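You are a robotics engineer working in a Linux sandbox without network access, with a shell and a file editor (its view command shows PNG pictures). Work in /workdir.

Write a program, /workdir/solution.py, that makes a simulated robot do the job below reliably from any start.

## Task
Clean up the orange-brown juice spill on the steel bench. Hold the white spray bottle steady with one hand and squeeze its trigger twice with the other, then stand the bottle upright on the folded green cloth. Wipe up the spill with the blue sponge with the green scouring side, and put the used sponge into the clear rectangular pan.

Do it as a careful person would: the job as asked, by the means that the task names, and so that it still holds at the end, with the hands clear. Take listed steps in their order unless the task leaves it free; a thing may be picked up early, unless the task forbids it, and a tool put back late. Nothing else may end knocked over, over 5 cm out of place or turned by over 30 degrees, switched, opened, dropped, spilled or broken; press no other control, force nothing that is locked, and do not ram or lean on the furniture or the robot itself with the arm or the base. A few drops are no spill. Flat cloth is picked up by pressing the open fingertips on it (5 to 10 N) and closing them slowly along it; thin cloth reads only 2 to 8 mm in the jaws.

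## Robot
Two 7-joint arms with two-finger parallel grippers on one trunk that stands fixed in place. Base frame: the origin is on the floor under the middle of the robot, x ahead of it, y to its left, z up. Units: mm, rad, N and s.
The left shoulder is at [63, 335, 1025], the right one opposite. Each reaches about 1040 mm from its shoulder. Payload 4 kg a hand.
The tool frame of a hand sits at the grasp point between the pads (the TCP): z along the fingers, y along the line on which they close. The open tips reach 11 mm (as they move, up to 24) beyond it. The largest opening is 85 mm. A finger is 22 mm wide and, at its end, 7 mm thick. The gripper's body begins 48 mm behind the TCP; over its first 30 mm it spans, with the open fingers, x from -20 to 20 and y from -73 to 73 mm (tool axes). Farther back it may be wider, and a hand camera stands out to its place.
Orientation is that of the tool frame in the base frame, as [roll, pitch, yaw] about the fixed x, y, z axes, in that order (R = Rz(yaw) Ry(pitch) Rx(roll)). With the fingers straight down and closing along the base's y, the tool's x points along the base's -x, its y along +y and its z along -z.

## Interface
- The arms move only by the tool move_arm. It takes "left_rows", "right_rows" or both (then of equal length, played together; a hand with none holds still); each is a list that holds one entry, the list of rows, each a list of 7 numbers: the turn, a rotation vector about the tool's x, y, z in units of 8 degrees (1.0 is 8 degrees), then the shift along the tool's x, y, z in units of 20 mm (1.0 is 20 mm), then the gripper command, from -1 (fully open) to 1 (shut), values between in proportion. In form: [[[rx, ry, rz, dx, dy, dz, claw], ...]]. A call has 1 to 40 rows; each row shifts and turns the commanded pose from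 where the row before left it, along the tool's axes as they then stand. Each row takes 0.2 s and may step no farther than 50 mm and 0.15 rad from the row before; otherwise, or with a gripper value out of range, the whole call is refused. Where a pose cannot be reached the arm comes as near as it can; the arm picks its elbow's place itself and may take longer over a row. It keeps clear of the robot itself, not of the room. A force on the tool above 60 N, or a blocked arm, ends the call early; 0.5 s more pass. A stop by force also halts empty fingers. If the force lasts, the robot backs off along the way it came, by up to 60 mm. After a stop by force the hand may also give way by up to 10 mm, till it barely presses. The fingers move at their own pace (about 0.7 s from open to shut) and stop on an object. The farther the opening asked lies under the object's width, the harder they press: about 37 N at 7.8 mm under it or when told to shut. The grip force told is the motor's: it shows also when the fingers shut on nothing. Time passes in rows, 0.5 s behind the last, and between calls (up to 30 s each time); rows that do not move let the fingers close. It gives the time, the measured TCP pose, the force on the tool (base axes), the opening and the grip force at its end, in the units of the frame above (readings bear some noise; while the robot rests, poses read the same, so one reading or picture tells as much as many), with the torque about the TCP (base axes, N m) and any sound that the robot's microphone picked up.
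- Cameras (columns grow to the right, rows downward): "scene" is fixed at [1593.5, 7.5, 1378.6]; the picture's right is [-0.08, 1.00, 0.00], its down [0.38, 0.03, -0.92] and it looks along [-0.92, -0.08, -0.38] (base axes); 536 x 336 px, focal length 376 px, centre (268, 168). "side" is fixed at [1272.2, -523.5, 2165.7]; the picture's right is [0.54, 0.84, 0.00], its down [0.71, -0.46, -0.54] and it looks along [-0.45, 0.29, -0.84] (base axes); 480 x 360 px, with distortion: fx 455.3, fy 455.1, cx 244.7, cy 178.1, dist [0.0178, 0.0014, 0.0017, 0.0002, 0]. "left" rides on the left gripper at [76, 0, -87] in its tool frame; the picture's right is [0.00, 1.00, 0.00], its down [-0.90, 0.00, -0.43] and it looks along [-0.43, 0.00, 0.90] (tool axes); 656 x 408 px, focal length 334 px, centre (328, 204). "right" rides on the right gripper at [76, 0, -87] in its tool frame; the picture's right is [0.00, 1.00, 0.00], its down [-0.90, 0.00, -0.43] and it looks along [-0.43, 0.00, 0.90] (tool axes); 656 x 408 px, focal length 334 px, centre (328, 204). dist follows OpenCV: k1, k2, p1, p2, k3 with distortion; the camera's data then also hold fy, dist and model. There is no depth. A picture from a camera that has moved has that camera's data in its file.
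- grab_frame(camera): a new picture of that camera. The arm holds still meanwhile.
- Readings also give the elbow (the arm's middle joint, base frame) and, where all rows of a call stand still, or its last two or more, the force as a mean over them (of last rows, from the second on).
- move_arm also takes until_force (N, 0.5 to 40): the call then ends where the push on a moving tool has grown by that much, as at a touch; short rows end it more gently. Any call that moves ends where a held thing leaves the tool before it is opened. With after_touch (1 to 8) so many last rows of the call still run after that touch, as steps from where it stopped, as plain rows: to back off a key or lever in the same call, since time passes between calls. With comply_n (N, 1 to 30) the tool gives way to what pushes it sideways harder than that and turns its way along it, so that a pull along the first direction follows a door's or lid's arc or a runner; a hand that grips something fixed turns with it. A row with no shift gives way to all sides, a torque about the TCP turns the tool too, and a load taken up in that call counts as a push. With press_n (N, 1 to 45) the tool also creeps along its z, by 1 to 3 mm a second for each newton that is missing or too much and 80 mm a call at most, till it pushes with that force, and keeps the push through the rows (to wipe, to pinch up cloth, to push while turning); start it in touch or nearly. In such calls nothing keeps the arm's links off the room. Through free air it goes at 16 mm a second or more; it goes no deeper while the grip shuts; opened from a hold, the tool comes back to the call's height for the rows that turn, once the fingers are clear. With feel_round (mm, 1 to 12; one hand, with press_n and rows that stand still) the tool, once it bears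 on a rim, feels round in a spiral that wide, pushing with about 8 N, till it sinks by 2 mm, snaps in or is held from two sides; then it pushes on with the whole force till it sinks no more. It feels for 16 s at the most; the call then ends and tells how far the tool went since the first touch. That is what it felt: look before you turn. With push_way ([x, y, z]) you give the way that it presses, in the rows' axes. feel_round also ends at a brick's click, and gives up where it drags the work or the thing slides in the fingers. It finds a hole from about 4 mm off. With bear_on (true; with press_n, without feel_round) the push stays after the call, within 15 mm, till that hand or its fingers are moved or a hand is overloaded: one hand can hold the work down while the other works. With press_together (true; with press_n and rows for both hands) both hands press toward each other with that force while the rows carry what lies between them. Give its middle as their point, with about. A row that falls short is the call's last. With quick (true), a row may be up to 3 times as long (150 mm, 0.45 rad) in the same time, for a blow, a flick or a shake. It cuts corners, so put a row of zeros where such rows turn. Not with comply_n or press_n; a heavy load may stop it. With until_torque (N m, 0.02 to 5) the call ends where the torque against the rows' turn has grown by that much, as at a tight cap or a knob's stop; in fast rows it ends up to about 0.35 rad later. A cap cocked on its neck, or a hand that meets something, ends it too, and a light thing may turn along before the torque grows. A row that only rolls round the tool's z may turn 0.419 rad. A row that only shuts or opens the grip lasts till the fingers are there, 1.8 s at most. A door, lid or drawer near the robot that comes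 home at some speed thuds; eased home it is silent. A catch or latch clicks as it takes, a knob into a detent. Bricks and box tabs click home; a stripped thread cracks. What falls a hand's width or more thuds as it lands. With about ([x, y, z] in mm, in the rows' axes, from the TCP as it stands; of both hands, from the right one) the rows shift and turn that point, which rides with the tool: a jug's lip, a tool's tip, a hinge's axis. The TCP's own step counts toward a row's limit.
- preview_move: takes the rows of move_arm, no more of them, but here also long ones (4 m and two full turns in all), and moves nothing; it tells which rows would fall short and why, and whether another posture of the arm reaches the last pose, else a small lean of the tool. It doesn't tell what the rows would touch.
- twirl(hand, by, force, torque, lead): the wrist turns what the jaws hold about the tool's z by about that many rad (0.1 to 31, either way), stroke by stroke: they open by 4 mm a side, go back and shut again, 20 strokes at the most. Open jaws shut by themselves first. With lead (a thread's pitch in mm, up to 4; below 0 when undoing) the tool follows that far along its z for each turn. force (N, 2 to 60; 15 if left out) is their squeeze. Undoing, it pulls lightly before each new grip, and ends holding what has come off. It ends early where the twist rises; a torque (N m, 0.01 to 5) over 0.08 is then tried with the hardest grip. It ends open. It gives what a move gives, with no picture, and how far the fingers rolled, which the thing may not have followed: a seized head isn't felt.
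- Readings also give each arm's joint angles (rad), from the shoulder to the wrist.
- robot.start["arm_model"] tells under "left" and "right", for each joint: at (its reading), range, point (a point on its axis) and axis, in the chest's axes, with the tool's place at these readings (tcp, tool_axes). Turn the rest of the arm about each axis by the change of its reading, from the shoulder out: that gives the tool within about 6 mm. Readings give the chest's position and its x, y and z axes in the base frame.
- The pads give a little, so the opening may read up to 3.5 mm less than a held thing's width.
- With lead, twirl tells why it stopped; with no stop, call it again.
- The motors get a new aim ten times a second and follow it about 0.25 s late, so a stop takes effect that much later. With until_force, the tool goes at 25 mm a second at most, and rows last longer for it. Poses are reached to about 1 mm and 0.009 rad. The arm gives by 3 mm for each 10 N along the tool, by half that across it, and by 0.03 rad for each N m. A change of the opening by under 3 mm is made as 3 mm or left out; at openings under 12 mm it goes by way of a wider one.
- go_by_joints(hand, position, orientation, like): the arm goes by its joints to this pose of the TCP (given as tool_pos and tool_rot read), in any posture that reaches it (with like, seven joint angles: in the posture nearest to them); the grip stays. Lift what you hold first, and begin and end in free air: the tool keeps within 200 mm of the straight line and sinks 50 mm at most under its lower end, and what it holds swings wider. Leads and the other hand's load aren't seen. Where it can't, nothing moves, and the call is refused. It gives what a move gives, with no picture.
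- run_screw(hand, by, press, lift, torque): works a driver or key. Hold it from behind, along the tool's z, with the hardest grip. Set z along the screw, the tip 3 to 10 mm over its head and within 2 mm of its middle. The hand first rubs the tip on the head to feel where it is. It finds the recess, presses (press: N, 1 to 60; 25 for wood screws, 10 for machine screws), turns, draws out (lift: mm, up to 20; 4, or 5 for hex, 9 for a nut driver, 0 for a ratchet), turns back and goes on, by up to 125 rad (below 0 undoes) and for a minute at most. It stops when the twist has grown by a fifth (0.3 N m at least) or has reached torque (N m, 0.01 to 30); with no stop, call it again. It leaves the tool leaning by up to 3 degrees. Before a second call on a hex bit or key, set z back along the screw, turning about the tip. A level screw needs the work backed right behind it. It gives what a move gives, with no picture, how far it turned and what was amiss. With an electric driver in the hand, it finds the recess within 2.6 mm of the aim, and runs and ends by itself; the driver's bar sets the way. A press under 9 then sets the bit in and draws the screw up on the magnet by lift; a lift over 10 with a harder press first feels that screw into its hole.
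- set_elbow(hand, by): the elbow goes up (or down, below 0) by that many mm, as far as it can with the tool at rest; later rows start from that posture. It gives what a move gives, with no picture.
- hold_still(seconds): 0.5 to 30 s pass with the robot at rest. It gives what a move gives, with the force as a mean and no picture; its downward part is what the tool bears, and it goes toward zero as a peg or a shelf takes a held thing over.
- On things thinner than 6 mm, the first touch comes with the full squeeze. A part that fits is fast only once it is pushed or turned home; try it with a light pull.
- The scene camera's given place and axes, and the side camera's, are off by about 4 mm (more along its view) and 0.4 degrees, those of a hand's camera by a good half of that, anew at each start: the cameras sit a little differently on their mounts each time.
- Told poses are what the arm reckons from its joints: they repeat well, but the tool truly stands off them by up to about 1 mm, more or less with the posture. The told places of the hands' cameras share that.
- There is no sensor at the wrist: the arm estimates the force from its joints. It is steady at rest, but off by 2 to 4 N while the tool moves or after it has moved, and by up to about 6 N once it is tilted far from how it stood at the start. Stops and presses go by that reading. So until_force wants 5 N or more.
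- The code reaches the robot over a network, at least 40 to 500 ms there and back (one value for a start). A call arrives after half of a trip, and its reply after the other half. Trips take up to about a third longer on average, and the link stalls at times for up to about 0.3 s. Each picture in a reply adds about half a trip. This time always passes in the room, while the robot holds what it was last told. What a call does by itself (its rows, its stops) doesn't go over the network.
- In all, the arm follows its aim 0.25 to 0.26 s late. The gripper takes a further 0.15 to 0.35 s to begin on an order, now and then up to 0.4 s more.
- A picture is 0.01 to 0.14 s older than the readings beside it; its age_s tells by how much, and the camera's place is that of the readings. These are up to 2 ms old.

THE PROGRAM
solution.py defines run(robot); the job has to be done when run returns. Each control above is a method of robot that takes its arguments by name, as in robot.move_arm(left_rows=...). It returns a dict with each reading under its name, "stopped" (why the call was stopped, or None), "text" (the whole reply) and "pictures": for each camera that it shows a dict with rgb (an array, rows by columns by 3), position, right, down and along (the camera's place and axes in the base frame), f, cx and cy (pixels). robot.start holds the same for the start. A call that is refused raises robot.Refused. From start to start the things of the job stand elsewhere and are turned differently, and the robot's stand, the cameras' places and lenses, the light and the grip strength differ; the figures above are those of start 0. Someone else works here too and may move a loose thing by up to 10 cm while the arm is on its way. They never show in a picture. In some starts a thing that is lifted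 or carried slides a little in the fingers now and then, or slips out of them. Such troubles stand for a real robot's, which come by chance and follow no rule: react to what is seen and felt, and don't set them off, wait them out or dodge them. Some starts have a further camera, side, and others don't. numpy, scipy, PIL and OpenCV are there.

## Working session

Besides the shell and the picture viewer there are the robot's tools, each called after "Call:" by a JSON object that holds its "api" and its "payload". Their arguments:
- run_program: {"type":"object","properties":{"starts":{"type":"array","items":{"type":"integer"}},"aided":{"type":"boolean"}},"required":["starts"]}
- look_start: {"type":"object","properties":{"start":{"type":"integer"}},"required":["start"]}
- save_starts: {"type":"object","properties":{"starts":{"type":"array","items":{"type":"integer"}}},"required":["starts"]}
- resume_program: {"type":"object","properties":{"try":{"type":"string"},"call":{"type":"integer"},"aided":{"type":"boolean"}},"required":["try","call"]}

Start 0 reads:
t: 0.0
left_tool_pos: [346.1, 147.9, 1206.2]
left_tool_rot: [3.14, 0.002, 3.138]
left_contact_force: [0.0, 0.0, 0.0]
left_moment: [0.0, 0.0, 0.0]
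left_gripper_width: 85.2
left_grasp_force: 0.0
left_joint angles: [0.532, 0.079, -0.037, 1.262, 0.005, 1.799, 2.578]
left_elbow: [91.1, 317.9, 1444.0]
right_tool_pos: [341.1, -158.8, 1199.9]
right_tool_rot: [3.14, 0.0, 3.14]
right_contact_force: [0.0, 0.0, 0.0]
right_moment: [0.0, 0.0, 0.0]
right_gripper_width: 85.2
right_grasp_force: 0.1
right_joint angles: [0.436, 0.056, -0.115, 1.309, 0.005, 1.778, 2.59]
right_elbow: [83.1, -325.0, 1445.0]
chest position: [0.2, 0.0, 1024.8]
chest axes: [[1.0, -0.0002, 0.0], [0.0002, 1.0, 0.0], [0.0, 0.0, 1.0]]
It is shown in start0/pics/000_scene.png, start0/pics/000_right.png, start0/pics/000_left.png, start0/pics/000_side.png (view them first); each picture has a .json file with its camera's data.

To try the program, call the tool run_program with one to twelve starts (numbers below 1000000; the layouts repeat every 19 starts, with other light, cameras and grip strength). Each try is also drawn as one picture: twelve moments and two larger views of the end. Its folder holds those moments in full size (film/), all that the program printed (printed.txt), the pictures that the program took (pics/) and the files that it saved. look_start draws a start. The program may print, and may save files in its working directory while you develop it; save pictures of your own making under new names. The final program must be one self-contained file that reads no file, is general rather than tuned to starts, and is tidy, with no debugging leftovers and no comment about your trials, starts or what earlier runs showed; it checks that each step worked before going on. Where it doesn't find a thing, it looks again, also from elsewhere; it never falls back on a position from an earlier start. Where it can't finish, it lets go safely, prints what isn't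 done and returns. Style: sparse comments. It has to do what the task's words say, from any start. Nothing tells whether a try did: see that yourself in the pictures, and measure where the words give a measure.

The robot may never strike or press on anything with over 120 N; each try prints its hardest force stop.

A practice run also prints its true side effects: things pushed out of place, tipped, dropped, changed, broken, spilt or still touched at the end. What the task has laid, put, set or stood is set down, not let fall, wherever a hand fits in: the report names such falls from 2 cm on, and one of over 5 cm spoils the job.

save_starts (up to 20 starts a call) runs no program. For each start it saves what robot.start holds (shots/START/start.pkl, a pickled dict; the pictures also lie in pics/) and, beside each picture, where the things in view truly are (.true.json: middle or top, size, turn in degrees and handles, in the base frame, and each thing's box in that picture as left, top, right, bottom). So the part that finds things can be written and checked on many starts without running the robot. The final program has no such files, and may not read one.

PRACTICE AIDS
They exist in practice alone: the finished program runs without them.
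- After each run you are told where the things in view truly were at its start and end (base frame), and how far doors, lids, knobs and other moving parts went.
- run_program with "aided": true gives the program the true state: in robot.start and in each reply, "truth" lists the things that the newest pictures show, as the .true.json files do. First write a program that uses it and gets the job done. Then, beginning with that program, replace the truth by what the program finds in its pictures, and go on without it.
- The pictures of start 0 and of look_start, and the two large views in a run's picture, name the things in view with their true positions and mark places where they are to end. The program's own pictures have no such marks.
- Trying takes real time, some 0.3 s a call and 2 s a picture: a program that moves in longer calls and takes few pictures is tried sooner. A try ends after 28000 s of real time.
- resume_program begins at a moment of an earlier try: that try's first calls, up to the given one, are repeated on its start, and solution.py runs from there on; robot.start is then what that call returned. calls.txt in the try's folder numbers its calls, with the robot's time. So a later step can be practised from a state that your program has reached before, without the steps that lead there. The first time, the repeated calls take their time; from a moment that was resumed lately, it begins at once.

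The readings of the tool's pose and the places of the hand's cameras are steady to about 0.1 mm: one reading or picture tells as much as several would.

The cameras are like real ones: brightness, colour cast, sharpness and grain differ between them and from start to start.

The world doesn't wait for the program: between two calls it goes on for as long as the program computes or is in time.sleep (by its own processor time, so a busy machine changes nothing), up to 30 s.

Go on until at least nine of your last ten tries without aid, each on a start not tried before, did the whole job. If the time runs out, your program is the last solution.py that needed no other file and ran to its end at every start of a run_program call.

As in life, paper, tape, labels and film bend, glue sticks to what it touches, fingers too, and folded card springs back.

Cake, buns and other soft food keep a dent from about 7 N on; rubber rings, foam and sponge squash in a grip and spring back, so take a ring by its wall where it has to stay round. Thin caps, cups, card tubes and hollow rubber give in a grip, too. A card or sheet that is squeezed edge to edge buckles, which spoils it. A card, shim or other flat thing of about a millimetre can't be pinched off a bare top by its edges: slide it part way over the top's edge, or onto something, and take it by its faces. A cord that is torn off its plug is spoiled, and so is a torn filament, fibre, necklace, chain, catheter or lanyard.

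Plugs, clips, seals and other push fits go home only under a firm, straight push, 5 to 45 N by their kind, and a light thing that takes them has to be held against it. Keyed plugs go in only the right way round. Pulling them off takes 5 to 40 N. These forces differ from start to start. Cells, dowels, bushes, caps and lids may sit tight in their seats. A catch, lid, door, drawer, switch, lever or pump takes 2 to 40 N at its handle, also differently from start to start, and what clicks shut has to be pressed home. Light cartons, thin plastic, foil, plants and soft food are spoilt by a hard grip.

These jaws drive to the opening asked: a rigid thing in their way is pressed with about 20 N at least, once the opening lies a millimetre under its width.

```bash
cd /workdir; ls -laR . | head -50; nproc; free -g; python3 -V; python3 -c "import cv2, numpy, scipy; print(cv2.__version__, numpy.__version__, scipy.__version__)"; cat start0/pics/*.json
```

```text
.:
total 16
drwxr-xr-x  4 agent agent 4096 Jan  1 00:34 .
drwxr-xr-x 22 root  root  4096 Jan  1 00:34 ..
drwxr-xr-x  2 agent agent 4096 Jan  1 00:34 pics
drwxr-xr-x  3 agent agent 4096 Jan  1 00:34 start0

./pics:
total 8
drwxr-xr-x 2 agent agent 4096 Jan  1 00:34 .
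drwxr-xr-x 4 agent agent 4096 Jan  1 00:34 ..

./start0:
total 12
drwxr-xr-x 3 agent agent 4096 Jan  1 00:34 .
drwxr-xr-x 4 agent agent 4096 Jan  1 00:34 ..
drwxr-xr-x 2 agent agent 4096 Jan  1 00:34 pics

./start0/pics:
total 1212
drwxr-xr-x 2 agent agent   4096 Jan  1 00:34 .
drwxr-xr-x 3 agent agent   4096 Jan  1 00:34 ..
-rw-r--r-- 1 agent agent    193 Jan  1  1970 000_left.json
-rw-r--r-- 1 agent agent 334410 Jan  1  1970 000_left.png
-rw-r--r-- 1 agent agent    193 Jan  1  1970 000_right.json
-rw-r--r-- 1 agent agent 318530 Jan  1  1970 000_right.png
-rw-r--r-- 1 agent agent    194 Jan  1  1970 000_scene.json
-rw-r--r-- 1 agent agent 304882 Jan  1  1970 000_scene.png
-rw-r--r-- 1 agent agent    274 Jan  1  1970 000_side.json
-rw-r--r-- 1 agent agent 250187 Jan  1  1970 000_side.png
2
               total        used        free      shared  buff/cache   available
Mem:               3           0           3           0           0           3
Swap:              0           0           0
Python 3.13.15
4.12.0 2.3.5 1.16.1
{"position": [269.5, 147.9, 1292.6], "right": [0.0019, 1.0, 0.0014], "down": [0.9021, -0.0024, 0.4316], "along": [0.4316, 0.0004, -0.9021], "f": 333.7, "cx": 328.0, "cy": 204.0, "age_s": 0.096}{"position": [265.6, -158.4, 1287.8], "right": [0.0002, 1.0, 0.0007], "down": [0.9032, -0.0005, 0.4293], "along": [0.4293, 0.0005, -0.9032], "f": 333.7, "cx": 328.0, "cy": 204.0, "age_s": 0.09}{"position": [1593.5, 7.5, 1378.6], "right": [-0.0845, 0.9964, 0.0], "down": [0.3809, 0.0323, -0.9241], "along": [-0.9208, -0.078, -0.3822], "f": 376.5, "cx": 268.0, "cy": 168.0, "age_s": 0.081}{"position": [1272.2, -523.5, 2165.7], "right": [0.5422, 0.8402, 0.0], "down": [0.7065, -0.4559, -0.5414], "along": [-0.4549, 0.2935, -0.8408], "f": 455.3, "cx": 244.7, "cy": 178.1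, "fy": 455.1, "dist": [0.0178, 0.0014, 0.0017, 0.0002, 0], "model": "radial", "age_s": 0.078}
```

View /workdir/start0/pics/000_scene.png

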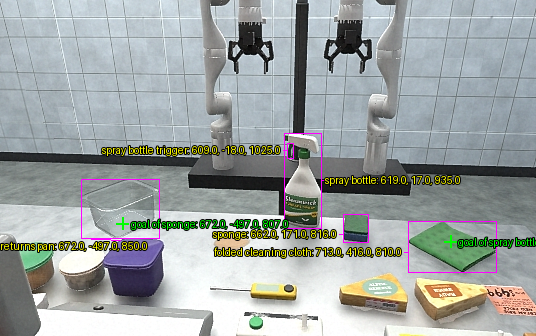

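View /workdir/start0/pics/000_right.png

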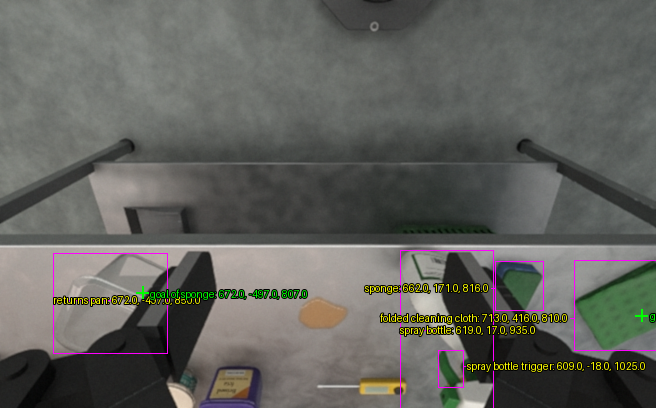

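View /workdir/start0/pics/000_left.png

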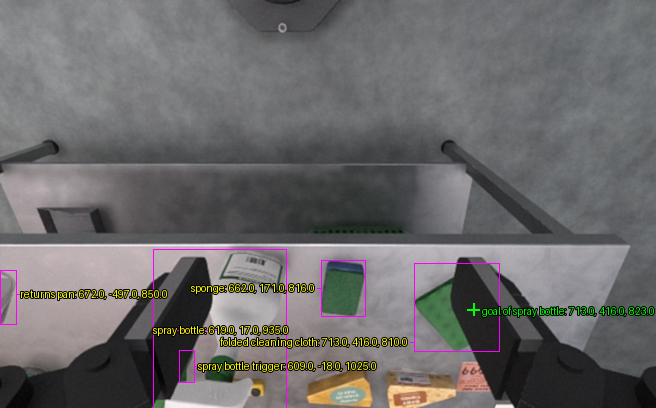

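View /workdir/start0/pics/000_side.png

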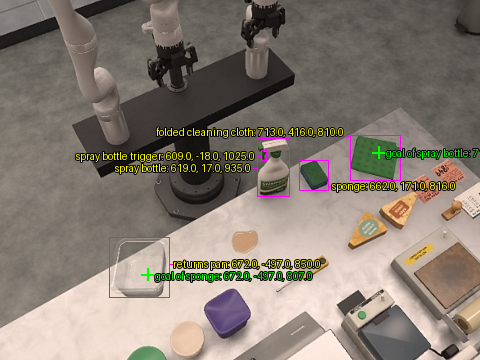

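Call:
{"api": "save_starts", "payload": {"starts": [0,1,2,3,4,5,6,7,8,9,10,11,12,13,14,15,16,17,18]}}

```text
shots/0: start.pkl, pics/000_scene.true.json, pics/000_right.true.json, pics/000_left.true.json, pics/000_side.true.json
shots/1: start.pkl, pics/000_scene.true.json, pics/000_right.true.json, pics/000_left.true.json, pics/000_side.true.json
shots/2: start.pkl, pics/000_scene.true.json, pics/000_right.true.json, pics/000_left.true.json, pics/000_side.true.json
shots/3: start.pkl, pics/000_scene.true.json, pics/000_right.true.json, pics/000_left.true.json, pics/000_side.true.json
shots/4: start.pkl, pics/000_scene.true.json, pics/000_right.true.json, pics/000_left.true.json, pics/000_side.true.json
shots/5: start.pkl, pics/000_scene.true.json, pics/000_right.true.json, pics/000_left.true.json, pics/000_side.true.json
shots/6: start.pkl, pics/000_scene.true.json, pics/000_right.true.json, pics/000_left.true.json, pics/000_side.true.json
shots/7: start.pkl, pics/000_scene.true.json, pics/000_right.true.json, pics/000_left.true.json, pics/000_side.true.json
shots/8: start.pkl, pics/000_scene.true.json, pics/000_right.true.json, pics/000_left.true.json, pics/000_side.true.json
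shots/9: start.pkl, pics/000_scene.true.json, pics/000_right.true.json, pics/000_left.true.json, pics/000_side.true.json
shots/10: start.pkl, pics/000_scene.true.json, pics/000_right.true.json, pics/000_left.true.json, pics/000_side.true.json
shots/11: start.pkl, pics/000_scene.true.json, pics/000_right.true.json, pics/000_left.true.json, pics/000_side.true.json
shots/12: start.pkl, pics/000_scene.true.json, pics/000_right.true.json, pics/000_left.true.json, pics/000_side.true.json
shots/13: start.pkl, pics/000_scene.true.json, pics/000_right.true.json, pics/000_left.true.json, pics/000_side.true.json
shots/14: start.pkl, pics/000_scene.true.json, pics/000_right.true.json, pics/000_left.true.json, pics/000_side.true.json
shots/15: start.pkl, pics/000_scene.true.json, pics/000_right.true.json, pics/000_left.true.json, pics/000_side.true.json
shots/16: start.pkl, pics/000_scene.true.json, pics/000_right.true.json, pics/000_left.true.json, pics/000_side.true.json
shots/17: start.pkl, pics/000_scene.true.json, pics/000_right.true.json, pics/000_left.true.json, pics/000_side.true.json
shots/18: start.pkl, pics/000_scene.true.json, pics/000_right.true.json, pics/000_left.true.json, pics/000_side.true.json
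```

```bash
cd /workdir; ls -R shots/0; cat shots/0/pics/*.true.json; python3 -c "
import pickle
d=pickle.load(open('shots/0/start.pkl','rb'))
for k,v in d.items():
    if k=='pictures':
        for c,p in v.items(): print(c,{a:(b if a!='rgb' else b.shape) for a,b in p.items()})
    else: print(k,':',v)
"
```

```text
shots/0:
pics
start.pkl

shots/0/pics:
000_left.json
000_left.png
000_left.true.json
000_right.json
000_right.png
000_right.true.json
000_scene.json
000_scene.png
000_scene.true.json
000_side.json
000_side.png
000_side.true.json
{"time_s": 0.0, "things": [{"name": "spray bottle", "centre": [619.0, 17.0, 935.0], "size": [111.0, 58.0, 270.0], "yaw": 74.0, "tilt": 0, "foot_top_z": [800.0, 1070.0], "box": [153, 249, 286, 408]}, {"name": "spray bottle trigger", "centre": [609.0, -18.0, 1025.0], "handles": [[607.0, -24.0, 1020.0]], "moves": "turns", "axis": [0.96, -0.28, 0.0], "pivot": [610.0, -14.0, 1048.0], "now": -0.0, "shut_open": [0.0, 20.0], "box": [179, 350, 194, 382]}, {"name": "folded cleaning cloth", "centre": [713.0, 416.0, 810.0], "size": [161.0, 168.0, 20.0], "yaw": -141.0, "tilt": 0, "foot_top_z": [799.0, 821.0], "box": [414, 263, 499, 351]}, {"name": "sponge", "centre": [662.0, 171.0, 816.0], "corners": [[711.0, 194.0, 803.0], [622.0, 207.0, 803.0], [613.0, 147.0, 803.0], [702.0, 135.0, 817.0]], "top_z": 832.0, "box": [321, 260, 365, 316]}, {"name": "returns pan", "centre": [672.0, -497.0, 850.0], "size": [176.0, 162.0, 100.0], "yaw": -33.0, "tilt": 0, "foot_top_z": [800.0, 900.0], "box": [0, 270, 16, 324]}]}{"time_s": 0.0, "things": [{"name": "spray bottle", "centre": [619.0, 17.0, 935.0], "size": [111.0, 58.0, 270.0], "yaw": 74.0, "tilt": 0, "foot_top_z": [800.0, 1070.0], "box": [400, 250, 493, 408]}, {"name": "spray bottle trigger", "centre": [609.0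, -18.0, 1025.0], "handles": [[607.0, -24.0, 1020.0]], "moves": "turns", "axis": [0.96, -0.28, 0.0], "pivot": [610.0, -14.0, 1048.0], "now": -0.0, "shut_open": [0.0, 20.0], "box": [438, 350, 463, 387]}, {"name": "folded cleaning cloth", "centre": [713.0, 416.0, 810.0], "size": [161.0, 168.0, 20.0], "yaw": -141.0, "tilt": 0, "foot_top_z": [799.0, 821.0], "box": [574, 260, 656, 350]}, {"name": "sponge", "centre": [662.0, 171.0, 816.0], "corners": [[711.0, 194.0, 803.0], [622.0, 207.0, 803.0], [613.0, 147.0, 803.0], [702.0, 135.0, 817.0]], "top_z": 832.0, "box": [495, 261, 543, 310]}, {"name": "returns pan", "centre": [672.0, -497.0, 850.0], "size": [176.0, 162.0, 100.0], "yaw": -33.0, "tilt": 0, "foot_top_z": [800.0, 900.0], "box": [53, 253, 167, 353]}]}{"time_s": 0.0, "things": [{"name": "spray bottle", "centre": [619.0, 17.0, 935.0], "size": [111.0, 58.0, 270.0], "yaw": 74.0, "tilt": 0, "foot_top_z": [800.0, 1070.0], "box": [284, 133, 321, 228]}, {"name": "spray bottle trigger", "centre": [609.0, -18.0, 1025.0], "handles": [[607.0, -24.0, 1020.0]], "moves": "turns", "axis": [0.96, -0.28, 0.0], "pivot": [610.0, -14.0, 1048.0], "now": -0.0, "shut_open": [0.0, 20.0], "box": [287, 143, 293, 158]}, {"name": "folded cleaning cloth", "centre": [713.0, 416.0, 810.0], "size": [161.0, 168.0, 20.0], "yaw": -141.0, "tilt": 0, "foot_top_z": [799.0, 821.0], "box": [408, 221, 496, 272]}, {"name": "sponge", "centre": [662.0, 171.0, 816.0], "corners": [[711.0, 194.0, 803.0], [622.0, 207.0, 803.0], [613.0, 147.0, 803.0], [702.0, 135.0, 817.0]], "top_z": 832.0, "box": [343, 214, 368, 242]}, {"name": "returns pan", "centre": [672.0, -497.0, 850.0], "size": [176.0, 162.0, 100.0], "yaw": -33.0, "tilt": 0, "foot_top_z": [800.0, 900.0], "box": [81, 179, 159, 238]}]}{"time_s": 0.0, "things": [{"name":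 "spray bottle", "centre": [619.0, 17.0, 935.0], "size": [111.0, 58.0, 270.0], "yaw": 74.0, "tilt": 0, "foot_top_z": [800.0, 1070.0], "box": [257, 138, 289, 196]}, {"name": "spray bottle trigger", "centre": [609.0, -18.0, 1025.0], "handles": [[607.0, -24.0, 1020.0]], "moves": "turns", "axis": [0.96, -0.28, 0.0], "pivot": [610.0, -14.0, 1048.0], "now": -0.0, "shut_open": [0.0, 20.0], "box": [261, 150, 266, 160]}, {"name": "folded cleaning cloth", "centre": [713.0, 416.0, 810.0], "size": [161.0, 168.0, 20.0], "yaw": -141.0, "tilt": 0, "foot_top_z": [799.0, 821.0], "box": [350, 135, 400, 180]}, {"name": "sponge", "centre": [662.0, 171.0, 816.0], "corners": [[711.0, 194.0, 803.0], [622.0, 207.0, 803.0], [613.0, 147.0, 803.0], [702.0, 135.0, 817.0]], "top_z": 832.0, "box": [299, 160, 328, 190]}, {"name": "returns pan", "centre": [672.0, -497.0, 850.0], "size": [176.0, 162.0, 100.0], "yaw": -33.0, "tilt": 0, "foot_top_z": [800.0, 900.0], "box": [109, 237, 169, 297]}]}stopped : None
text : t: 0.0
left_tool_pos: [346.1, 147.9, 1206.2]
left_tool_rot: [3.14, 0.002, 3.138]
left_contact_force: [0.0, 0.0, 0.0]
left_moment: [0.0, 0.0, 0.0]
left_gripper_width: 85.2
left_grasp_force: 0.0
left_joint angles: [0.532, 0.079, -0.037, 1.262, 0.005, 1.799, 2.578]
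left_elbow: [91.1, 317.9, 1444.0]
right_tool_pos: [341.1, -158.8, 1199.9]
right_tool_rot: [3.14, 0.0, 3.14]
right_contact_force: [0.0, 0.0, 0.0]
right_moment: [0.0, 0.0, 0.0]
right_gripper_width: 85.2
right_grasp_force: 0.1
right_joint angles: [0.436, 0.056, -0.115, 1.309, 0.005, 1.778, 2.59]
right_elbow: [83.1, -325.0, 1445.0]
chest position: [0.2, 0.0, 1024.8]
chest axes: [[1.0, -0.0002, 0.0], [0.0002, 1.0, 0.0], [0.0, 0.0, 1.0]]
t : 0.0
left_tool_pos : [346.1, 147.9, 1206.2]
left_tool_rot : [3.14, 0.002, 3.138]
left_contact_force : [0.0, 0.0, 0.0]
left_moment : [0.0, 0.0, 0.0]
left_gripper_width : 85.2
left_grasp_force : 0.0
left_joint angles : [0.532, 0.079, -0.037, 1.262, 0.005, 1.799, 2.578]
left_elbow : [91.1, 317.9, 1444.0]
right_tool_pos : [341.1, -158.8, 1199.9]
right_tool_rot : [3.14, 0.0, 3.14]
right_contact_force : [0.0, 0.0, 0.0]
right_moment : [0.0, 0.0, 0.0]
right_gripper_width : 85.2
right_grasp_force : 0.1
right_joint angles : [0.436, 0.056, -0.115, 1.309, 0.005, 1.778, 2.59]
right_elbow : [83.1, -325.0, 1445.0]
chest position : [0.2, 0.0, 1024.8]
chest axes : [[1.0, -0.0002, 0.0], [0.0002, 1.0, 0.0], [0.0, 0.0, 1.0]]
scene {'position': array([1593.5,    7.5, 1378.6]), 'right': array([-0.0845,  0.9964,  0.    ]), 'down': array([ 0.3809,  0.0323, -0.9241]), 'along': array([-0.9208, -0.078 , -0.3822]), 'f': 376.5, 'cx': 268.0, 'cy': 168.0, 'age_s': 0.081, 'rgb': (336, 536, 3)}
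right {'position': array([ 265.6, -158.4, 1287.8]), 'right': array([2.e-04, 1.e+00, 7.e-04]), 'down': array([ 9.032e-01, -5.000e-04,  4.293e-01]), 'along': array([ 4.293e-01,  5.000e-04, -9.032e-01]), 'f': 333.7, 'cx': 328.0, 'cy': 204.0, 'age_s': 0.09, 'rgb': (408, 656, 3)}
left {'position': array([ 269.5,  147.9, 1292.6]), 'right': array([0.0019, 1.    , 0.0014]), 'down': array([ 0.9021, -0.0024,  0.4316]), 'along': array([ 4.316e-01,  4.000e-04, -9.021e-01]), 'f': 333.7, 'cx': 328.0, 'cy': 204.0, 'age_s': 0.096, 'rgb': (408, 656, 3)}
side {'position': array([1272.2, -523.5, 2165.7]), 'right': array([0.5422, 0.8402, 0.    ]), 'down': array([ 0.7065, -0.4559, -0.5414]), 'along': array([-0.4549,  0.2935, -0.8408]), 'f': 455.3, 'cx': 244.7, 'cy': 178.1, 'fy': 455.1, 'dist': array([0.0178, 0.0014, 0.0017, 0.0002, 0.    ]), 'model': 'radial', 'age_s': 0.078, 'rgb': (360, 480, 3)}
arm_model : {'left': {'at': [0.53163, 0.07924, -0.03735, 1.2617, 0.00559, 1.80031, 2.57698], 'range': [[-3.05433, 3.05433], [-2.19911, 2.19911], [-3.05433, 3.05433], [0.03491, 2.53073], [-3.05433, 3.05433], [-2.04204, 2.04204], [-3.05433, 3.05433]], 'point': [[60.0, 330.0, -128.4], [62.7, 334.6, 0.0], [80.3, 331.7, 209.7], [91.2, 317.9, 419.5], [258.8, 203.3, 467.0], [345.7, 147.7, 491.1], [345.9, 147.8, 323.7]], 'axis': [[0.0, 0.0, -1.0], [0.5069, 0.862, 0.0], [0.0682, -0.0401, 0.9969], [0.5386, 0.8426, -0.003], [0.8207, -0.5239, 0.2279], [0.5375, 0.8432, 0.0025], [0.0017, 0.0018, -1.0]], 'slides': [False, False, False, False, False, False, False], 'tcp': [346.1, 148.1, 181.6], 'tool_axes': [[-1.0, 0.0029, -0.0017], [0.0029, 1.0, 0.0018], [0.0017, 0.0018, -1.0]]}, 'right': {'at': [0.43598, 0.05498, -0.11519, 1.30935, 0.00524, 1.77779, 2.59042], 'range': [[-3.05433, 3.05433], [-2.19911, 2.19911], [-3.05433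, 3.05433], [0.03491, 2.53073], [-3.05433, 3.05433], [-2.04204, 2.04204], [-3.05433, 3.05433]], 'point': [[60.0, -330.0, -128.4], [62.3, -334.9, 0.0], [75.4, -335.8, 210.1], [82.6, -325.5, 420.2], [253.2, -213.5, 463.0], [341.5, -159.1, 484.7], [341.3, -158.8, 317.3]], 'axis': [[0.0, 0.0, 1.0], [-0.4223, 0.9065, 0.0], [-0.0498, -0.0232, -0.9985], [-0.5236, 0.852, 0.0063], [-0.8345, -0.5113, -0.2053], [-0.5227, 0.8525, 0.0012], [0.0009, -0.0009, 1.0]], 'slides': [False, False, False, False, False, False, False], 'tcp': [341.1, -158.7, 175.2], 'tool_axes': [[-1.0, 0.0012, 0.0009], [0.0012, 1.0, 0.0009], [-0.0009, 0.0009, -1.0]]}}
```

```bash
cd /workdir; mkdir -p dev; cat > dev/summary.py <<'E'
import pickle,json,glob,sys
import numpy as np
for s in range(19):
    d=pickle.load(open(f'shots/{s}/start.pkl','rb'))
    th={}
    for f in glob.glob(f'shots/{s}/pics/*.true.json'):
        for t in json.load(open(f))['things']: th[t['name']]=t
    print(s, d['left_tool_pos'], d['right_tool_pos'], d['chest position'], d['chest axes'][0], d['pictures']['scene']['position'], d['pictures']['scene']['f'], d['pictures']['scene']['rgb'].shape,d['pictures']['left']['rgb'].shape, d['pictures']['left']['f'])
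    for n,t in th.items():
        print('   ',{k:v for k,v in t.items() if k not in('box','tilt','moves')})
E
python3 dev/summary.py
```

```text
0 [346.1, 147.9, 1206.2] [341.1, -158.8, 1199.9] [0.2, 0.0, 1024.8] [1.0, -0.0002, 0.0] [1593.5    7.5 1378.6] 376.5 (336, 536, 3) (408, 656, 3) 333.7
    {'name': 'spray bottle', 'centre': [619.0, 17.0, 935.0], 'size': [111.0, 58.0, 270.0], 'yaw': 74.0, 'foot_top_z': [800.0, 1070.0]}
    {'name': 'spray bottle trigger', 'centre': [609.0, -18.0, 1025.0], 'handles': [[607.0, -24.0, 1020.0]], 'axis': [0.96, -0.28, 0.0], 'pivot': [610.0, -14.0, 1048.0], 'now': -0.0, 'shut_open': [0.0, 20.0]}
    {'name': 'folded cleaning cloth', 'centre': [713.0, 416.0, 810.0], 'size': [161.0, 168.0, 20.0], 'yaw': -141.0, 'foot_top_z': [799.0, 821.0]}
    {'name': 'sponge', 'centre': [662.0, 171.0, 816.0], 'corners': [[711.0, 194.0, 803.0], [622.0, 207.0, 803.0], [613.0, 147.0, 803.0], [702.0, 135.0, 817.0]], 'top_z': 832.0}
    {'name': 'returns pan', 'centre': [672.0, -497.0, 850.0], 'size': [176.0, 162.0, 100.0], 'yaw': -33.0, 'foot_top_z': [800.0, 900.0]}
1 [343.4, 153.8, 1164.0] [417.9, -191.4, 1141.9] [-0.0, 0.0, 1024.9] [1.0, -0.0002, 0.0] [1550.7  375.2 1246.7] 388.8 (336, 536, 3) (408, 656, 3) 333.7
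    {'name': 'spray bottle', 'centre': [676.0, 152.0, 935.0], 'size': [111.0, 58.0, 270.0], 'yaw': 92.0, 'foot_top_z': [800.0, 1070.0]}
    {'name': 'spray bottle trigger', 'centre': [678.0, 116.0, 1025.0], 'handles': [[678.0, 109.0, 1020.0]], 'axis': [1.0, 0.04, 0.0], 'pivot': [677.0, 120.0, 1048.0], 'now': -0.0, 'shut_open': [0.0, 20.0]}
    {'name': 'folded cleaning cloth', 'centre': [772.0, 398.0, 810.0], 'size': [161.0, 168.0, 20.0], 'yaw': 176.0, 'foot_top_z': [799.0, 821.0]}
    {'name': 'sponge', 'centre': [659.0, -231.0, 816.0], 'corners': [[694.0, -190.0, 829.0], [634.0, -183.0, 803.0], [624.0, -272.0, 803.0], [684.0, -279.0, 803.0]], 'top_z': 832.0}
    {'name': 'returns pan', 'centre': [749.0, -454.0, 850.0], 'size': [176.0, 162.0, 100.0], 'yaw': -111.0, 'foot_top_z': [800.0, 900.0]}
2 [367.8, 82.8, 1137.1] [424.6, -176.8, 1111.4] [0.0, 0.1, 1024.7] [1.0, 0.0, 0.0] [1556.2 -268.4 1445.9] 408.0 (336, 536, 3) (408, 656, 3) 333.7
    {'name': 'spray bottle', 'centre': [650.0, -54.0, 935.0], 'size': [111.0, 58.0, 270.0], 'yaw': -115.0, 'foot_top_z': [800.0, 1070.0]}
    {'name': 'spray bottle trigger', 'centre': [666.0, -21.0, 1025.0], 'handles': [[668.0, -14.0, 1020.0]], 'axis': [-0.91, 0.42, 0.0], 'pivot': [664.0, -24.0, 1048.0], 'now': -0.0, 'shut_open': [0.0, 20.0]}
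    {'name': 'folded cleaning cloth', 'centre': [680.0, 477.0, 810.0], 'size': [161.0, 168.0, 20.0], 'yaw': 105.0, 'foot_top_z': [799.0, 821.0]}
    {'name': 'sponge', 'centre': [834.0, -35.0, 816.0], 'corners': [[877.0, -68.0, 803.0], [848.0, 17.0, 803.0], [791.0, -2.0, 803.0], [820.0, -87.0, 817.0]], 'top_z': 832.0}
    {'name': 'returns pan', 'centre': [763.0, -458.0, 850.0], 'size': [176.0, 162.0, 100.0], 'yaw': -180.0, 'foot_top_z': [800.0, 900.0]}
3 [445.9, 311.2, 1132.9] [351.4, -133.7, 1153.4] [-0.1, -0.1, 1024.7] [1.0, 0.0, 0.0] [ 902.  -847.9 1319.4] 365.7 (336, 536, 3) (408, 656, 3) 333.7
    {'name': 'spray bottle', 'centre': [649.0, 229.0, 935.0], 'size': [111.0, 58.0, 270.0], 'yaw': -174.0, 'foot_top_z': [800.0, 1070.0]}
    {'name': 'spray bottle trigger', 'centre': [686.0, 233.0, 1025.0], 'handles': [[693.0, 233.0, 1020.0]], 'axis': [-0.1, 1.0, 0.0], 'pivot': [682.0, 232.0, 1048.0], 'now': -0.0, 'shut_open': [0.0, 20.0]}
    {'name': 'folded cleaning cloth', 'centre': [671.0, 434.0, 810.0], 'size': [161.0, 168.0, 20.0], 'yaw': -165.0, 'foot_top_z': [799.0, 821.0]}
    {'name': 'sponge', 'centre': [704.0, 71.0, 816.0], 'corners': [[757.0, 81.0, 803.0], [675.0, 116.0, 803.0], [651.0, 61.0, 803.0], [733.0, 26.0, 817.0]], 'top_z': 832.0}
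    {'name': 'returns pan', 'centre': [749.0, -336.0, 850.0], 'size': [176.0, 162.0, 100.0], 'yaw': -88.0, 'foot_top_z': [800.0, 900.0]}
4 [413.5, 200.9, 1145.0] [337.5, -167.0, 1210.7] [0.0, -0.1, 1024.8] [1.0, -0.0002, 0.0] [ -38.3 -950.  1220.9] 435.2 (336, 536, 3) (408, 656, 3) 333.7
    {'name': 'spray bottle', 'centre': [628.0, -21.0, 935.0], 'size': [111.0, 58.0, 270.0], 'yaw': -60.0, 'foot_top_z': [800.0, 1070.0]}
    {'name': 'spray bottle trigger', 'centre': [609.0, 11.0, 1025.0], 'handles': [[606.0, 17.0, 1020.0]], 'axis': [-0.86, -0.5, 0.0], 'pivot': [611.0, 7.0, 1048.0], 'now': -0.0, 'shut_open': [0.0, 20.0]}
    {'name': 'folded cleaning cloth', 'centre': [693.0, 552.0, 810.0], 'size': [161.0, 168.0, 20.0], 'yaw': 119.0, 'foot_top_z': [799.0, 821.0]}
    {'name': 'sponge', 'centre': [794.0, 29.0, 816.0], 'corners': [[830.0, -11.0, 817.0], [817.0, 77.0, 829.0], [758.0, 69.0, 803.0], [771.0, -20.0, 803.0]], 'top_z': 832.0}
    {'name': 'returns pan', 'centre': [702.0, -556.0, 850.0], 'size': [176.0, 162.0, 100.0], 'yaw': -165.0, 'foot_top_z': [800.0, 900.0]}
5 [422.0, 342.5, 1132.4] [369.0, -72.8, 1183.1] [0.0, 0.0, 1024.8] [1.0, -0.0002, 0.0] [1469.8 1198.2 1511.1] 461.6 (336, 536, 3) (408, 656, 3) 333.7
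    {'name': 'spray bottle', 'centre': [732.0, 436.0, 935.0], 'size': [111.0, 58.0, 270.0], 'yaw': -52.0, 'foot_top_z': [800.0, 1070.0]}
    {'name': 'spray bottle trigger', 'centre': [709.0, 465.0, 1025.0], 'handles': [[705.0, 470.0, 1020.0]], 'axis': [-0.79, -0.61, 0.0], 'pivot': [712.0, 462.0, 1048.0], 'now': -0.0, 'shut_open': [0.0, 20.0]}
    {'name': 'folded cleaning cloth', 'centre': [687.0, 639.0, 810.0], 'size': [161.0, 168.0, 20.0], 'yaw': 80.0, 'foot_top_z': [799.0, 821.0]}
    {'name': 'sponge', 'centre': [654.0, 169.0, 816.0], 'corners': [[703.0, 147.0, 803.0], [655.0, 223.0, 829.0], [605.0, 190.0, 803.0], [653.0, 115.0, 803.0]], 'top_z': 832.0}
    {'name': 'returns pan', 'centre': [685.0, -480.0, 850.0], 'size': [176.0, 162.0, 100.0], 'yaw': 36.0, 'foot_top_z': [800.0, 900.0]}
6 [310.6, 570.6, 1114.9] [340.0, -160.4, 1175.9] [0.0, 0.1, 1025.0] [1.0, -0.0002, 0.0] [1070.9 1260.1 1519.2] 461.6 (336, 536, 3) (408, 656, 3) 333.7
    {'name': 'spray bottle', 'centre': [656.0, 220.0, 935.0], 'size': [111.0, 58.0, 270.0], 'yaw': -30.0, 'foot_top_z': [800.0, 1070.0]}
    {'name': 'spray bottle trigger', 'centre': [624.0, 238.0, 1025.0], 'handles': [[618.0, 242.0, 1020.0]], 'axis': [-0.5, -0.87, 0.0], 'pivot': [628.0, 236.0, 1048.0], 'now': -0.0, 'shut_open': [0.0, 20.0]}
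    {'name': 'folded cleaning cloth', 'centre': [725.0, 437.0, 810.0], 'size': [161.0, 168.0, 20.0], 'yaw': 101.0, 'foot_top_z': [799.0, 821.0]}
    {'name': 'sponge', 'centre': [720.0, -81.0, 816.0], 'corners': [[762.0, -48.0, 803.0], [705.0, -29.0, 803.0], [678.0, -114.0, 829.0], [734.0, -133.0, 803.0]], 'top_z': 832.0}
    {'name': 'returns pan', 'centre': [743.0, -568.0, 850.0], 'size': [176.0, 162.0, 100.0], 'yaw': -72.0, 'foot_top_z': [800.0, 900.0]}
7 [404.8, 217.7, 1170.3] [428.7, -166.1, 1091.2] [-0.1, -0.0, 1024.9] [1.0, -0.0002, 0.0] [1627.8    6.9 1228.7] 391.1 (336, 536, 3) (408, 656, 3) 333.7
    {'name': 'spray bottle', 'centre': [669.0, 151.0, 935.0], 'size': [111.0, 58.0, 270.0], 'yaw': 74.0, 'foot_top_z': [800.0, 1070.0]}
    {'name': 'spray bottle trigger', 'centre': [660.0, 116.0, 1025.0], 'handles': [[658.0, 110.0, 1020.0]], 'axis': [0.96, -0.27, 0.0], 'pivot': [661.0, 120.0, 1048.0], 'now': -0.0, 'shut_open': [0.0, 20.0]}
    {'name': 'folded cleaning cloth', 'centre': [723.0, 428.0, 810.0], 'size': [161.0, 168.0, 20.0], 'yaw': -139.0, 'foot_top_z': [799.0, 821.0]}
    {'name': 'sponge', 'centre': [788.0, -56.0, 816.0], 'corners': [[842.0, -54.0, 817.0], [807.0, -6.0, 803.0], [734.0, -58.0, 803.0], [769.0, -107.0, 803.0]], 'top_z': 832.0}
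    {'name': 'returns pan', 'centre': [694.0, -447.0, 850.0], 'size': [176.0, 162.0, 100.0], 'yaw': 177.0, 'foot_top_z': [800.0, 900.0]}
8 [317.6, 567.2, 1170.7] [421.5, -183.7, 1126.3] [-0.0, -0.0, 1024.8] [1.0, -0.0002, 0.0] [ 435.  1024.1 1352.8] 398.3 (336, 536, 3) (408, 656, 3) 333.7
    {'name': 'spray bottle', 'centre': [586.0, 164.0, 935.0], 'size': [111.0, 58.0, 270.0], 'yaw': 174.0, 'foot_top_z': [800.0, 1070.0]}
    {'name': 'spray bottle trigger', 'centre': [622.0, 160.0, 1025.0], 'handles': [[629.0, 159.0, 1020.0]], 'axis': [0.1, 1.0, 0.0], 'pivot': [618.0, 161.0, 1048.0], 'now': -0.0, 'shut_open': [0.0, 20.0]}
    {'name': 'folded cleaning cloth', 'centre': [684.0, 352.0, 810.0], 'size': [161.0, 168.0, 20.0], 'yaw': 89.0, 'foot_top_z': [799.0, 821.0]}
    {'name': 'sponge', 'centre': [757.0, -74.0, 816.0], 'corners': [[796.0, -37.0, 829.0], [738.0, -24.0, 803.0], [718.0, -111.0, 803.0], [776.0, -124.0, 817.0]], 'top_z': 832.0}
    {'name': 'returns pan', 'centre': [643.0, -420.0, 850.0], 'size': [176.0, 162.0, 100.0], 'yaw': -72.0, 'foot_top_z': [800.0, 900.0]}
9 [394.8, 236.3, 1143.1] [362.2, -102.2, 1192.8] [-0.1, -0.0, 1024.7] [1.0, -0.0002, 0.0] [  -8.9  969.9 1180.5] 439.4 (336, 536, 3) (408, 656, 3) 333.7
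    {'name': 'spray bottle', 'centre': [590.0, 172.0, 935.0], 'size': [111.0, 58.0, 270.0], 'yaw': -159.0, 'foot_top_z': [800.0, 1070.0]}
    {'name': 'spray bottle trigger', 'centre': [624.0, 185.0, 1025.0], 'handles': [[631.0, 188.0, 1020.0]], 'axis': [-0.36, 0.93, 0.0], 'pivot': [621.0, 184.0, 1048.0], 'now': -0.0, 'shut_open': [0.0, 20.0]}
    {'name': 'folded cleaning cloth', 'centre': [657.0, 541.0, 810.0], 'size': [161.0, 168.0, 20.0], 'yaw': 53.0, 'foot_top_z': [799.0, 821.0]}
    {'name': 'sponge', 'centre': [621.0, -8.0, 816.0], 'corners': [[668.0, -35.0, 803.0], [628.0, 45.0, 803.0], [574.0, 19.0, 817.0], [614.0, -62.0, 829.0]], 'top_z': 832.0}
    {'name': 'returns pan', 'centre': [650.0, -383.0, 850.0], 'size': [176.0, 162.0, 100.0], 'yaw': -108.0, 'foot_top_z': [800.0, 900.0]}
10 [431.1, 159.4, 1113.8] [424.0, -179.0, 1118.4] [0.0, 0.0, 1025.1] [1.0, 0.0, 0.0] [1408.3 -547.  1375. ] 440.9 (336, 536, 3) (408, 656, 3) 333.7
    {'name': 'spray bottle', 'centre': [905.0, -2.0, 935.0], 'size': [111.0, 58.0, 270.0], 'yaw': -113.0, 'foot_top_z': [800.0, 1070.0]}
    {'name': 'spray bottle trigger', 'centre': [919.0, 32.0, 1025.0], 'handles': [[922.0, 38.0, 1020.0]], 'axis': [-0.92, 0.38, 0.0], 'pivot': [917.0, 28.0, 1048.0], 'now': -0.0, 'shut_open': [0.0, 20.0]}
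    {'name': 'folded cleaning cloth', 'centre': [735.0, 324.0, 810.0], 'size': [161.0, 168.0, 20.0], 'yaw': -89.0, 'foot_top_z': [799.0, 821.0]}
    {'name': 'sponge', 'centre': [709.0, 83.0, 816.0], 'corners': [[763.0, 84.0, 803.0], [688.0, 133.0, 803.0], [655.0, 82.0, 803.0], [730.0, 33.0, 829.0]], 'top_z': 832.0}
    {'name': 'returns pan', 'centre': [731.0, -378.0, 850.0], 'size': [176.0, 162.0, 100.0], 'yaw': 118.0, 'foot_top_z': [800.0, 900.0]}
11 [413.3, 201.8, 1135.9] [437.5, -142.9, 1090.9] [0.1, -0.0, 1024.8] [1.0, -0.0002, 0.0] [1649.4  995.5 1417.2] 461.6 (336, 536, 3) (408, 656, 3) 333.7
    {'name': 'spray bottle', 'centre': [624.0, 105.0, 935.0], 'size': [111.0, 58.0, 270.0], 'yaw': 123.0, 'foot_top_z': [800.0, 1070.0]}
    {'name': 'spray bottle trigger', 'centre': [645.0, 74.0, 1025.0], 'handles': [[648.0, 68.0, 1020.0]], 'axis': [0.84, 0.55, 0.0], 'pivot': [642.0, 78.0, 1048.0], 'now': -0.0, 'shut_open': [0.0, 20.0]}
    {'name': 'folded cleaning cloth', 'centre': [667.0, 572.0, 810.0], 'size': [161.0, 168.0, 20.0], 'yaw': -161.0, 'foot_top_z': [799.0, 821.0]}
    {'name': 'sponge', 'centre': [770.0, 5.0, 816.0], 'corners': [[823.0, -4.0, 803.0], [759.0, 57.0, 817.0], [717.0, 14.0, 803.0], [782.0, -48.0, 803.0]], 'top_z': 832.0}
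    {'name': 'returns pan', 'centre': [720.0, -409.0, 850.0], 'size': [176.0, 162.0, 100.0], 'yaw': 91.0, 'foot_top_z': [800.0, 900.0]}
12 [303.4, 581.6, 1195.2] [444.1, -117.8, 1091.4] [0.1, -0.0, 1024.8] [1.0, 0.0, 0.0] [1534.3 1065.8 1315.9] 461.6 (336, 536, 3) (408, 656, 3) 333.7
    {'name': 'spray bottle', 'centre': [727.0, 185.0, 935.0], 'size': [111.0, 58.0, 270.0], 'yaw': -64.0, 'foot_top_z': [800.0, 1070.0]}
    {'name': 'spray bottle trigger', 'centre': [711.0, 218.0, 1025.0], 'handles': [[708.0, 224.0, 1020.0]], 'axis': [-0.9, -0.44, 0.0], 'pivot': [712.0, 214.0, 1048.0], 'now': -0.0, 'shut_open': [0.0, 20.0]}
    {'name': 'folded cleaning cloth', 'centre': [739.0, 473.0, 810.0], 'size': [161.0, 168.0, 20.0], 'yaw': -22.0, 'foot_top_z': [799.0, 821.0]}
    {'name': 'sponge', 'centre': [755.0, 51.0, 816.0], 'corners': [[809.0, 52.0, 803.0], [733.0, 100.0, 803.0], [701.0, 50.0, 803.0], [776.0, 2.0, 817.0]], 'top_z': 832.0}
    {'name': 'returns pan', 'centre': [653.0, -509.0, 850.0], 'size': [176.0, 162.0, 100.0], 'yaw': -107.0, 'foot_top_z': [800.0, 900.0]}
13 [432.9, 155.7, 1131.6] [339.0, -163.1, 1181.0] [0.0, 0.2, 1024.9] [1.0, -0.0002, 0.0] [ 370.6 -920.5 1375.9] 405.5 (336, 536, 3) (408, 656, 3) 333.7
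    {'name': 'spray bottle', 'centre': [683.0, 76.0, 935.0], 'size': [111.0, 58.0, 270.0], 'yaw': 161.0, 'foot_top_z': [800.0, 1070.0]}
    {'name': 'spray bottle trigger', 'centre': [718.0, 64.0, 1025.0], 'handles': [[725.0, 62.0, 1020.0]], 'axis': [0.32, 0.95, 0.0], 'pivot': [714.0, 66.0, 1048.0], 'now': -0.0, 'shut_open': [0.0, 20.0]}
    {'name': 'folded cleaning cloth', 'centre': [712.0, 431.0, 810.0], 'size': [161.0, 168.0, 20.0], 'yaw': -9.0, 'foot_top_z': [799.0, 821.0]}
    {'name': 'sponge', 'centre': [626.0, -132.0, 816.0], 'corners': [[678.0, -119.0, 829.0], [634.0, -79.0, 803.0], [574.0, -145.0, 803.0], [618.0, -185.0, 817.0]], 'top_z': 832.0}
    {'name': 'returns pan', 'centre': [663.0, -397.0, 850.0], 'size': [176.0, 162.0, 100.0], 'yaw': 25.0, 'foot_top_z': [800.0, 900.0]}
14 [400.4, 226.8, 1118.8] [347.0, -145.4, 1197.4] [-0.2, -0.1, 1025.0] [1.0, -0.0002, 0.0] [1794.6  580.7 1384.9] 461.6 (336, 536, 3) (408, 656, 3) 333.7
    {'name': 'spray bottle', 'centre': [690.0, 60.0, 935.0], 'size': [111.0, 58.0, 270.0], 'yaw': 122.0, 'foot_top_z': [800.0, 1070.0]}
    {'name': 'spray bottle trigger', 'centre': [710.0, 29.0, 1025.0], 'handles': [[714.0, 23.0, 1020.0]], 'axis': [0.84, 0.54, 0.0], 'pivot': [708.0, 32.0, 1048.0], 'now': -0.0, 'shut_open': [0.0, 20.0]}
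    {'name': 'folded cleaning cloth', 'centre': [752.0, 441.0, 810.0], 'size': [161.0, 168.0, 20.0], 'yaw': -166.0, 'foot_top_z': [799.0, 821.0]}
    {'name': 'sponge', 'centre': [831.0, 124.0, 816.0], 'corners': [[873.0, 158.0, 817.0], [816.0, 176.0, 803.0], [789.0, 90.0, 803.0], [846.0, 72.0, 803.0]], 'top_z': 832.0}
    {'name': 'returns pan', 'centre': [719.0, -328.0, 850.0], 'size': [176.0, 162.0, 100.0], 'yaw': 5.0, 'foot_top_z': [800.0, 900.0]}
15 [434.7, 150.8, 1140.9] [389.8, -243.2, 1173.5] [-0.1, -0.1, 1024.9] [1.0, 0.0, 0.0] [1274.3 -655.6 1286.9] 409.8 (336, 536, 3) (408, 656, 3) 333.7
    {'name': 'spray bottle', 'centre': [698.0, -25.0, 935.0], 'size': [111.0, 58.0, 270.0], 'yaw': -148.0, 'foot_top_z': [800.0, 1070.0]}
    {'name': 'spray bottle trigger', 'centre': [729.0, -5.0, 1025.0], 'handles': [[735.0, -2.0, 1020.0]], 'axis': [-0.53, 0.85, 0.0], 'pivot': [726.0, -7.0, 1048.0], 'now': -0.0, 'shut_open': [0.0, 20.0]}
    {'name': 'folded cleaning cloth', 'centre': [662.0, 345.0, 810.0], 'size': [161.0, 168.0, 20.0], 'yaw': 107.0, 'foot_top_z': [799.0, 821.0]}
    {'name': 'sponge', 'centre': [629.0, -174.0, 816.0], 'corners': [[674.0, -204.0, 817.0], [674.0, -144.0, 803.0], [584.0, -144.0, 803.0], [584.0, -204.0, 803.0]], 'top_z': 832.0}
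    {'name': 'returns pan', 'centre': [759.0, -346.0, 850.0], 'size': [176.0, 162.0, 100.0], 'yaw': -9.0, 'foot_top_z': [800.0, 900.0]}
16 [335.5, 170.1, 1212.1] [432.3, -156.4, 1120.6] [0.1, 0.3, 1024.8] [1.0, -0.0002, 0.0] [ 964.1 1041.5 1215.3] 409.8 (336, 536, 3) (408, 656, 3) 333.7
    {'name': 'spray bottle', 'centre': [610.0, 162.0, 935.0], 'size': [111.0, 58.0, 270.0], 'yaw': -22.0, 'foot_top_z': [800.0, 1070.0]}
    {'name': 'spray bottle trigger', 'centre': [576.0, 175.0, 1025.0], 'handles': [[569.0, 178.0, 1020.0]], 'axis': [-0.37, -0.93, 0.0], 'pivot': [580.0, 174.0, 1048.0], 'now': -0.0, 'shut_open': [0.0, 20.0]}
    {'name': 'folded cleaning cloth', 'centre': [653.0, 515.0, 810.0], 'size': [161.0, 168.0, 20.0], 'yaw': 22.0, 'foot_top_z': [799.0, 821.0]}
    {'name': 'sponge', 'centre': [734.0, 8.0, 816.0], 'corners': [[785.0, 24.0, 817.0], [699.0, 49.0, 829.0], [683.0, -9.0, 803.0], [769.0, -33.0, 803.0]], 'top_z': 832.0}
    {'name': 'returns pan', 'centre': [672.0, -438.0, 850.0], 'size': [176.0, 162.0, 100.0], 'yaw': 29.0, 'foot_top_z': [800.0, 900.0]}
17 [332.2, 176.9, 1203.3] [430.3, -161.1, 1116.7] [0.0, 0.1, 1025.1] [1.0, -0.0002, 0.0] [1323.8 -704.9 1228.3] 436.8 (336, 536, 3) (408, 656, 3) 333.7
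    {'name': 'spray bottle', 'centre': [750.0, 147.0, 935.0], 'size': [111.0, 58.0, 270.0], 'yaw': 26.0, 'foot_top_z': [800.0, 1070.0]}
    {'name': 'spray bottle trigger', 'centre': [717.0, 130.0, 1025.0], 'handles': [[711.0, 127.0, 1020.0]], 'axis': [0.44, -0.9, 0.0], 'pivot': [721.0, 132.0, 1048.0], 'now': -0.0, 'shut_open': [0.0, 20.0]}
    {'name': 'folded cleaning cloth', 'centre': [706.0, 317.0, 810.0], 'size': [161.0, 168.0, 20.0], 'yaw': -4.0, 'foot_top_z': [799.0, 821.0]}
    {'name': 'sponge', 'centre': [863.0, -15.0, 816.0], 'corners': [[909.0, 13.0, 803.0], [854.0, 38.0, 817.0], [817.0, -44.0, 829.0], [872.0, -68.0, 803.0]], 'top_z': 832.0}
    {'name': 'returns pan', 'centre': [767.0, -427.0, 850.0], 'size': [176.0, 162.0, 100.0], 'yaw': -89.0, 'foot_top_z': [800.0, 900.0]}
18 [361.1, 105.7, 1148.4] [340.9, -159.2, 1207.8] [-0.2, 0.1, 1025.0] [1.0, -0.0002, 0.0] [1343.7  600.7 1187.4] 431.5 (336, 536, 3) (408, 656, 3) 333.7
    {'name': 'spray bottle', 'centre': [702.0, 43.0, 935.0], 'size': [111.0, 58.0, 270.0], 'yaw': 71.0, 'foot_top_z': [800.0, 1070.0]}
    {'name': 'spray bottle trigger', 'centre': [690.0, 9.0, 1025.0], 'handles': [[688.0, 2.0, 1020.0]], 'axis': [0.94, -0.33, 0.0], 'pivot': [692.0, 13.0, 1048.0], 'now': -0.0, 'shut_open': [0.0, 20.0]}
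    {'name': 'folded cleaning cloth', 'centre': [673.0, 318.0, 810.0], 'size': [161.0, 168.0, 20.0], 'yaw': -112.0, 'foot_top_z': [799.0, 821.0]}
    {'name': 'sponge', 'centre': [711.0, -89.0, 816.0], 'corners': [[762.0, -106.0, 829.0], [747.0, -49.0, 803.0], [660.0, -72.0, 803.0], [675.0, -130.0, 803.0]], 'top_z': 832.0}
    {'name': 'returns pan', 'centre': [718.0, -555.0, 850.0], 'size': [176.0, 162.0, 100.0], 'yaw': 148.0, 'foot_top_z': [800.0, 900.0]}
```

```bash
cd /workdir; cat > dev/mont.py <<'E'
import pickle,sys,cv2
import numpy as np
cam=sys.argv[1]; ss=[int(a) for a in sys.argv[3:]]
ims=[]
for s in ss:
    d=pickle.load(open(f'shots/{s}/start.pkl','rb'))
    if cam not in d['pictures']: continue
    im=d['pictures'][cam]['rgb'][:,:,::-1].copy()
    im=cv2.resize(im,(656,408))
    cv2.putText(im,str(s),(5,25),0,0.8,(0,0,255),2)
    ims.append(im)
while len(ims)%3: ims.append(np.zeros_like(ims[0]))
cv2.imwrite(sys.argv[2],np.vstack([np.hstack(ims[i:i+3]) for i in range(0,len(ims),3)]))
E
python3 dev/mont.py scene dev/m1.png 0 1 2 3 4 5 6 7 8; python3 dev/mont.py scene dev/m2.png 9 10 11 12 13 14 15 16 17 18
```

```text
(no output)
```

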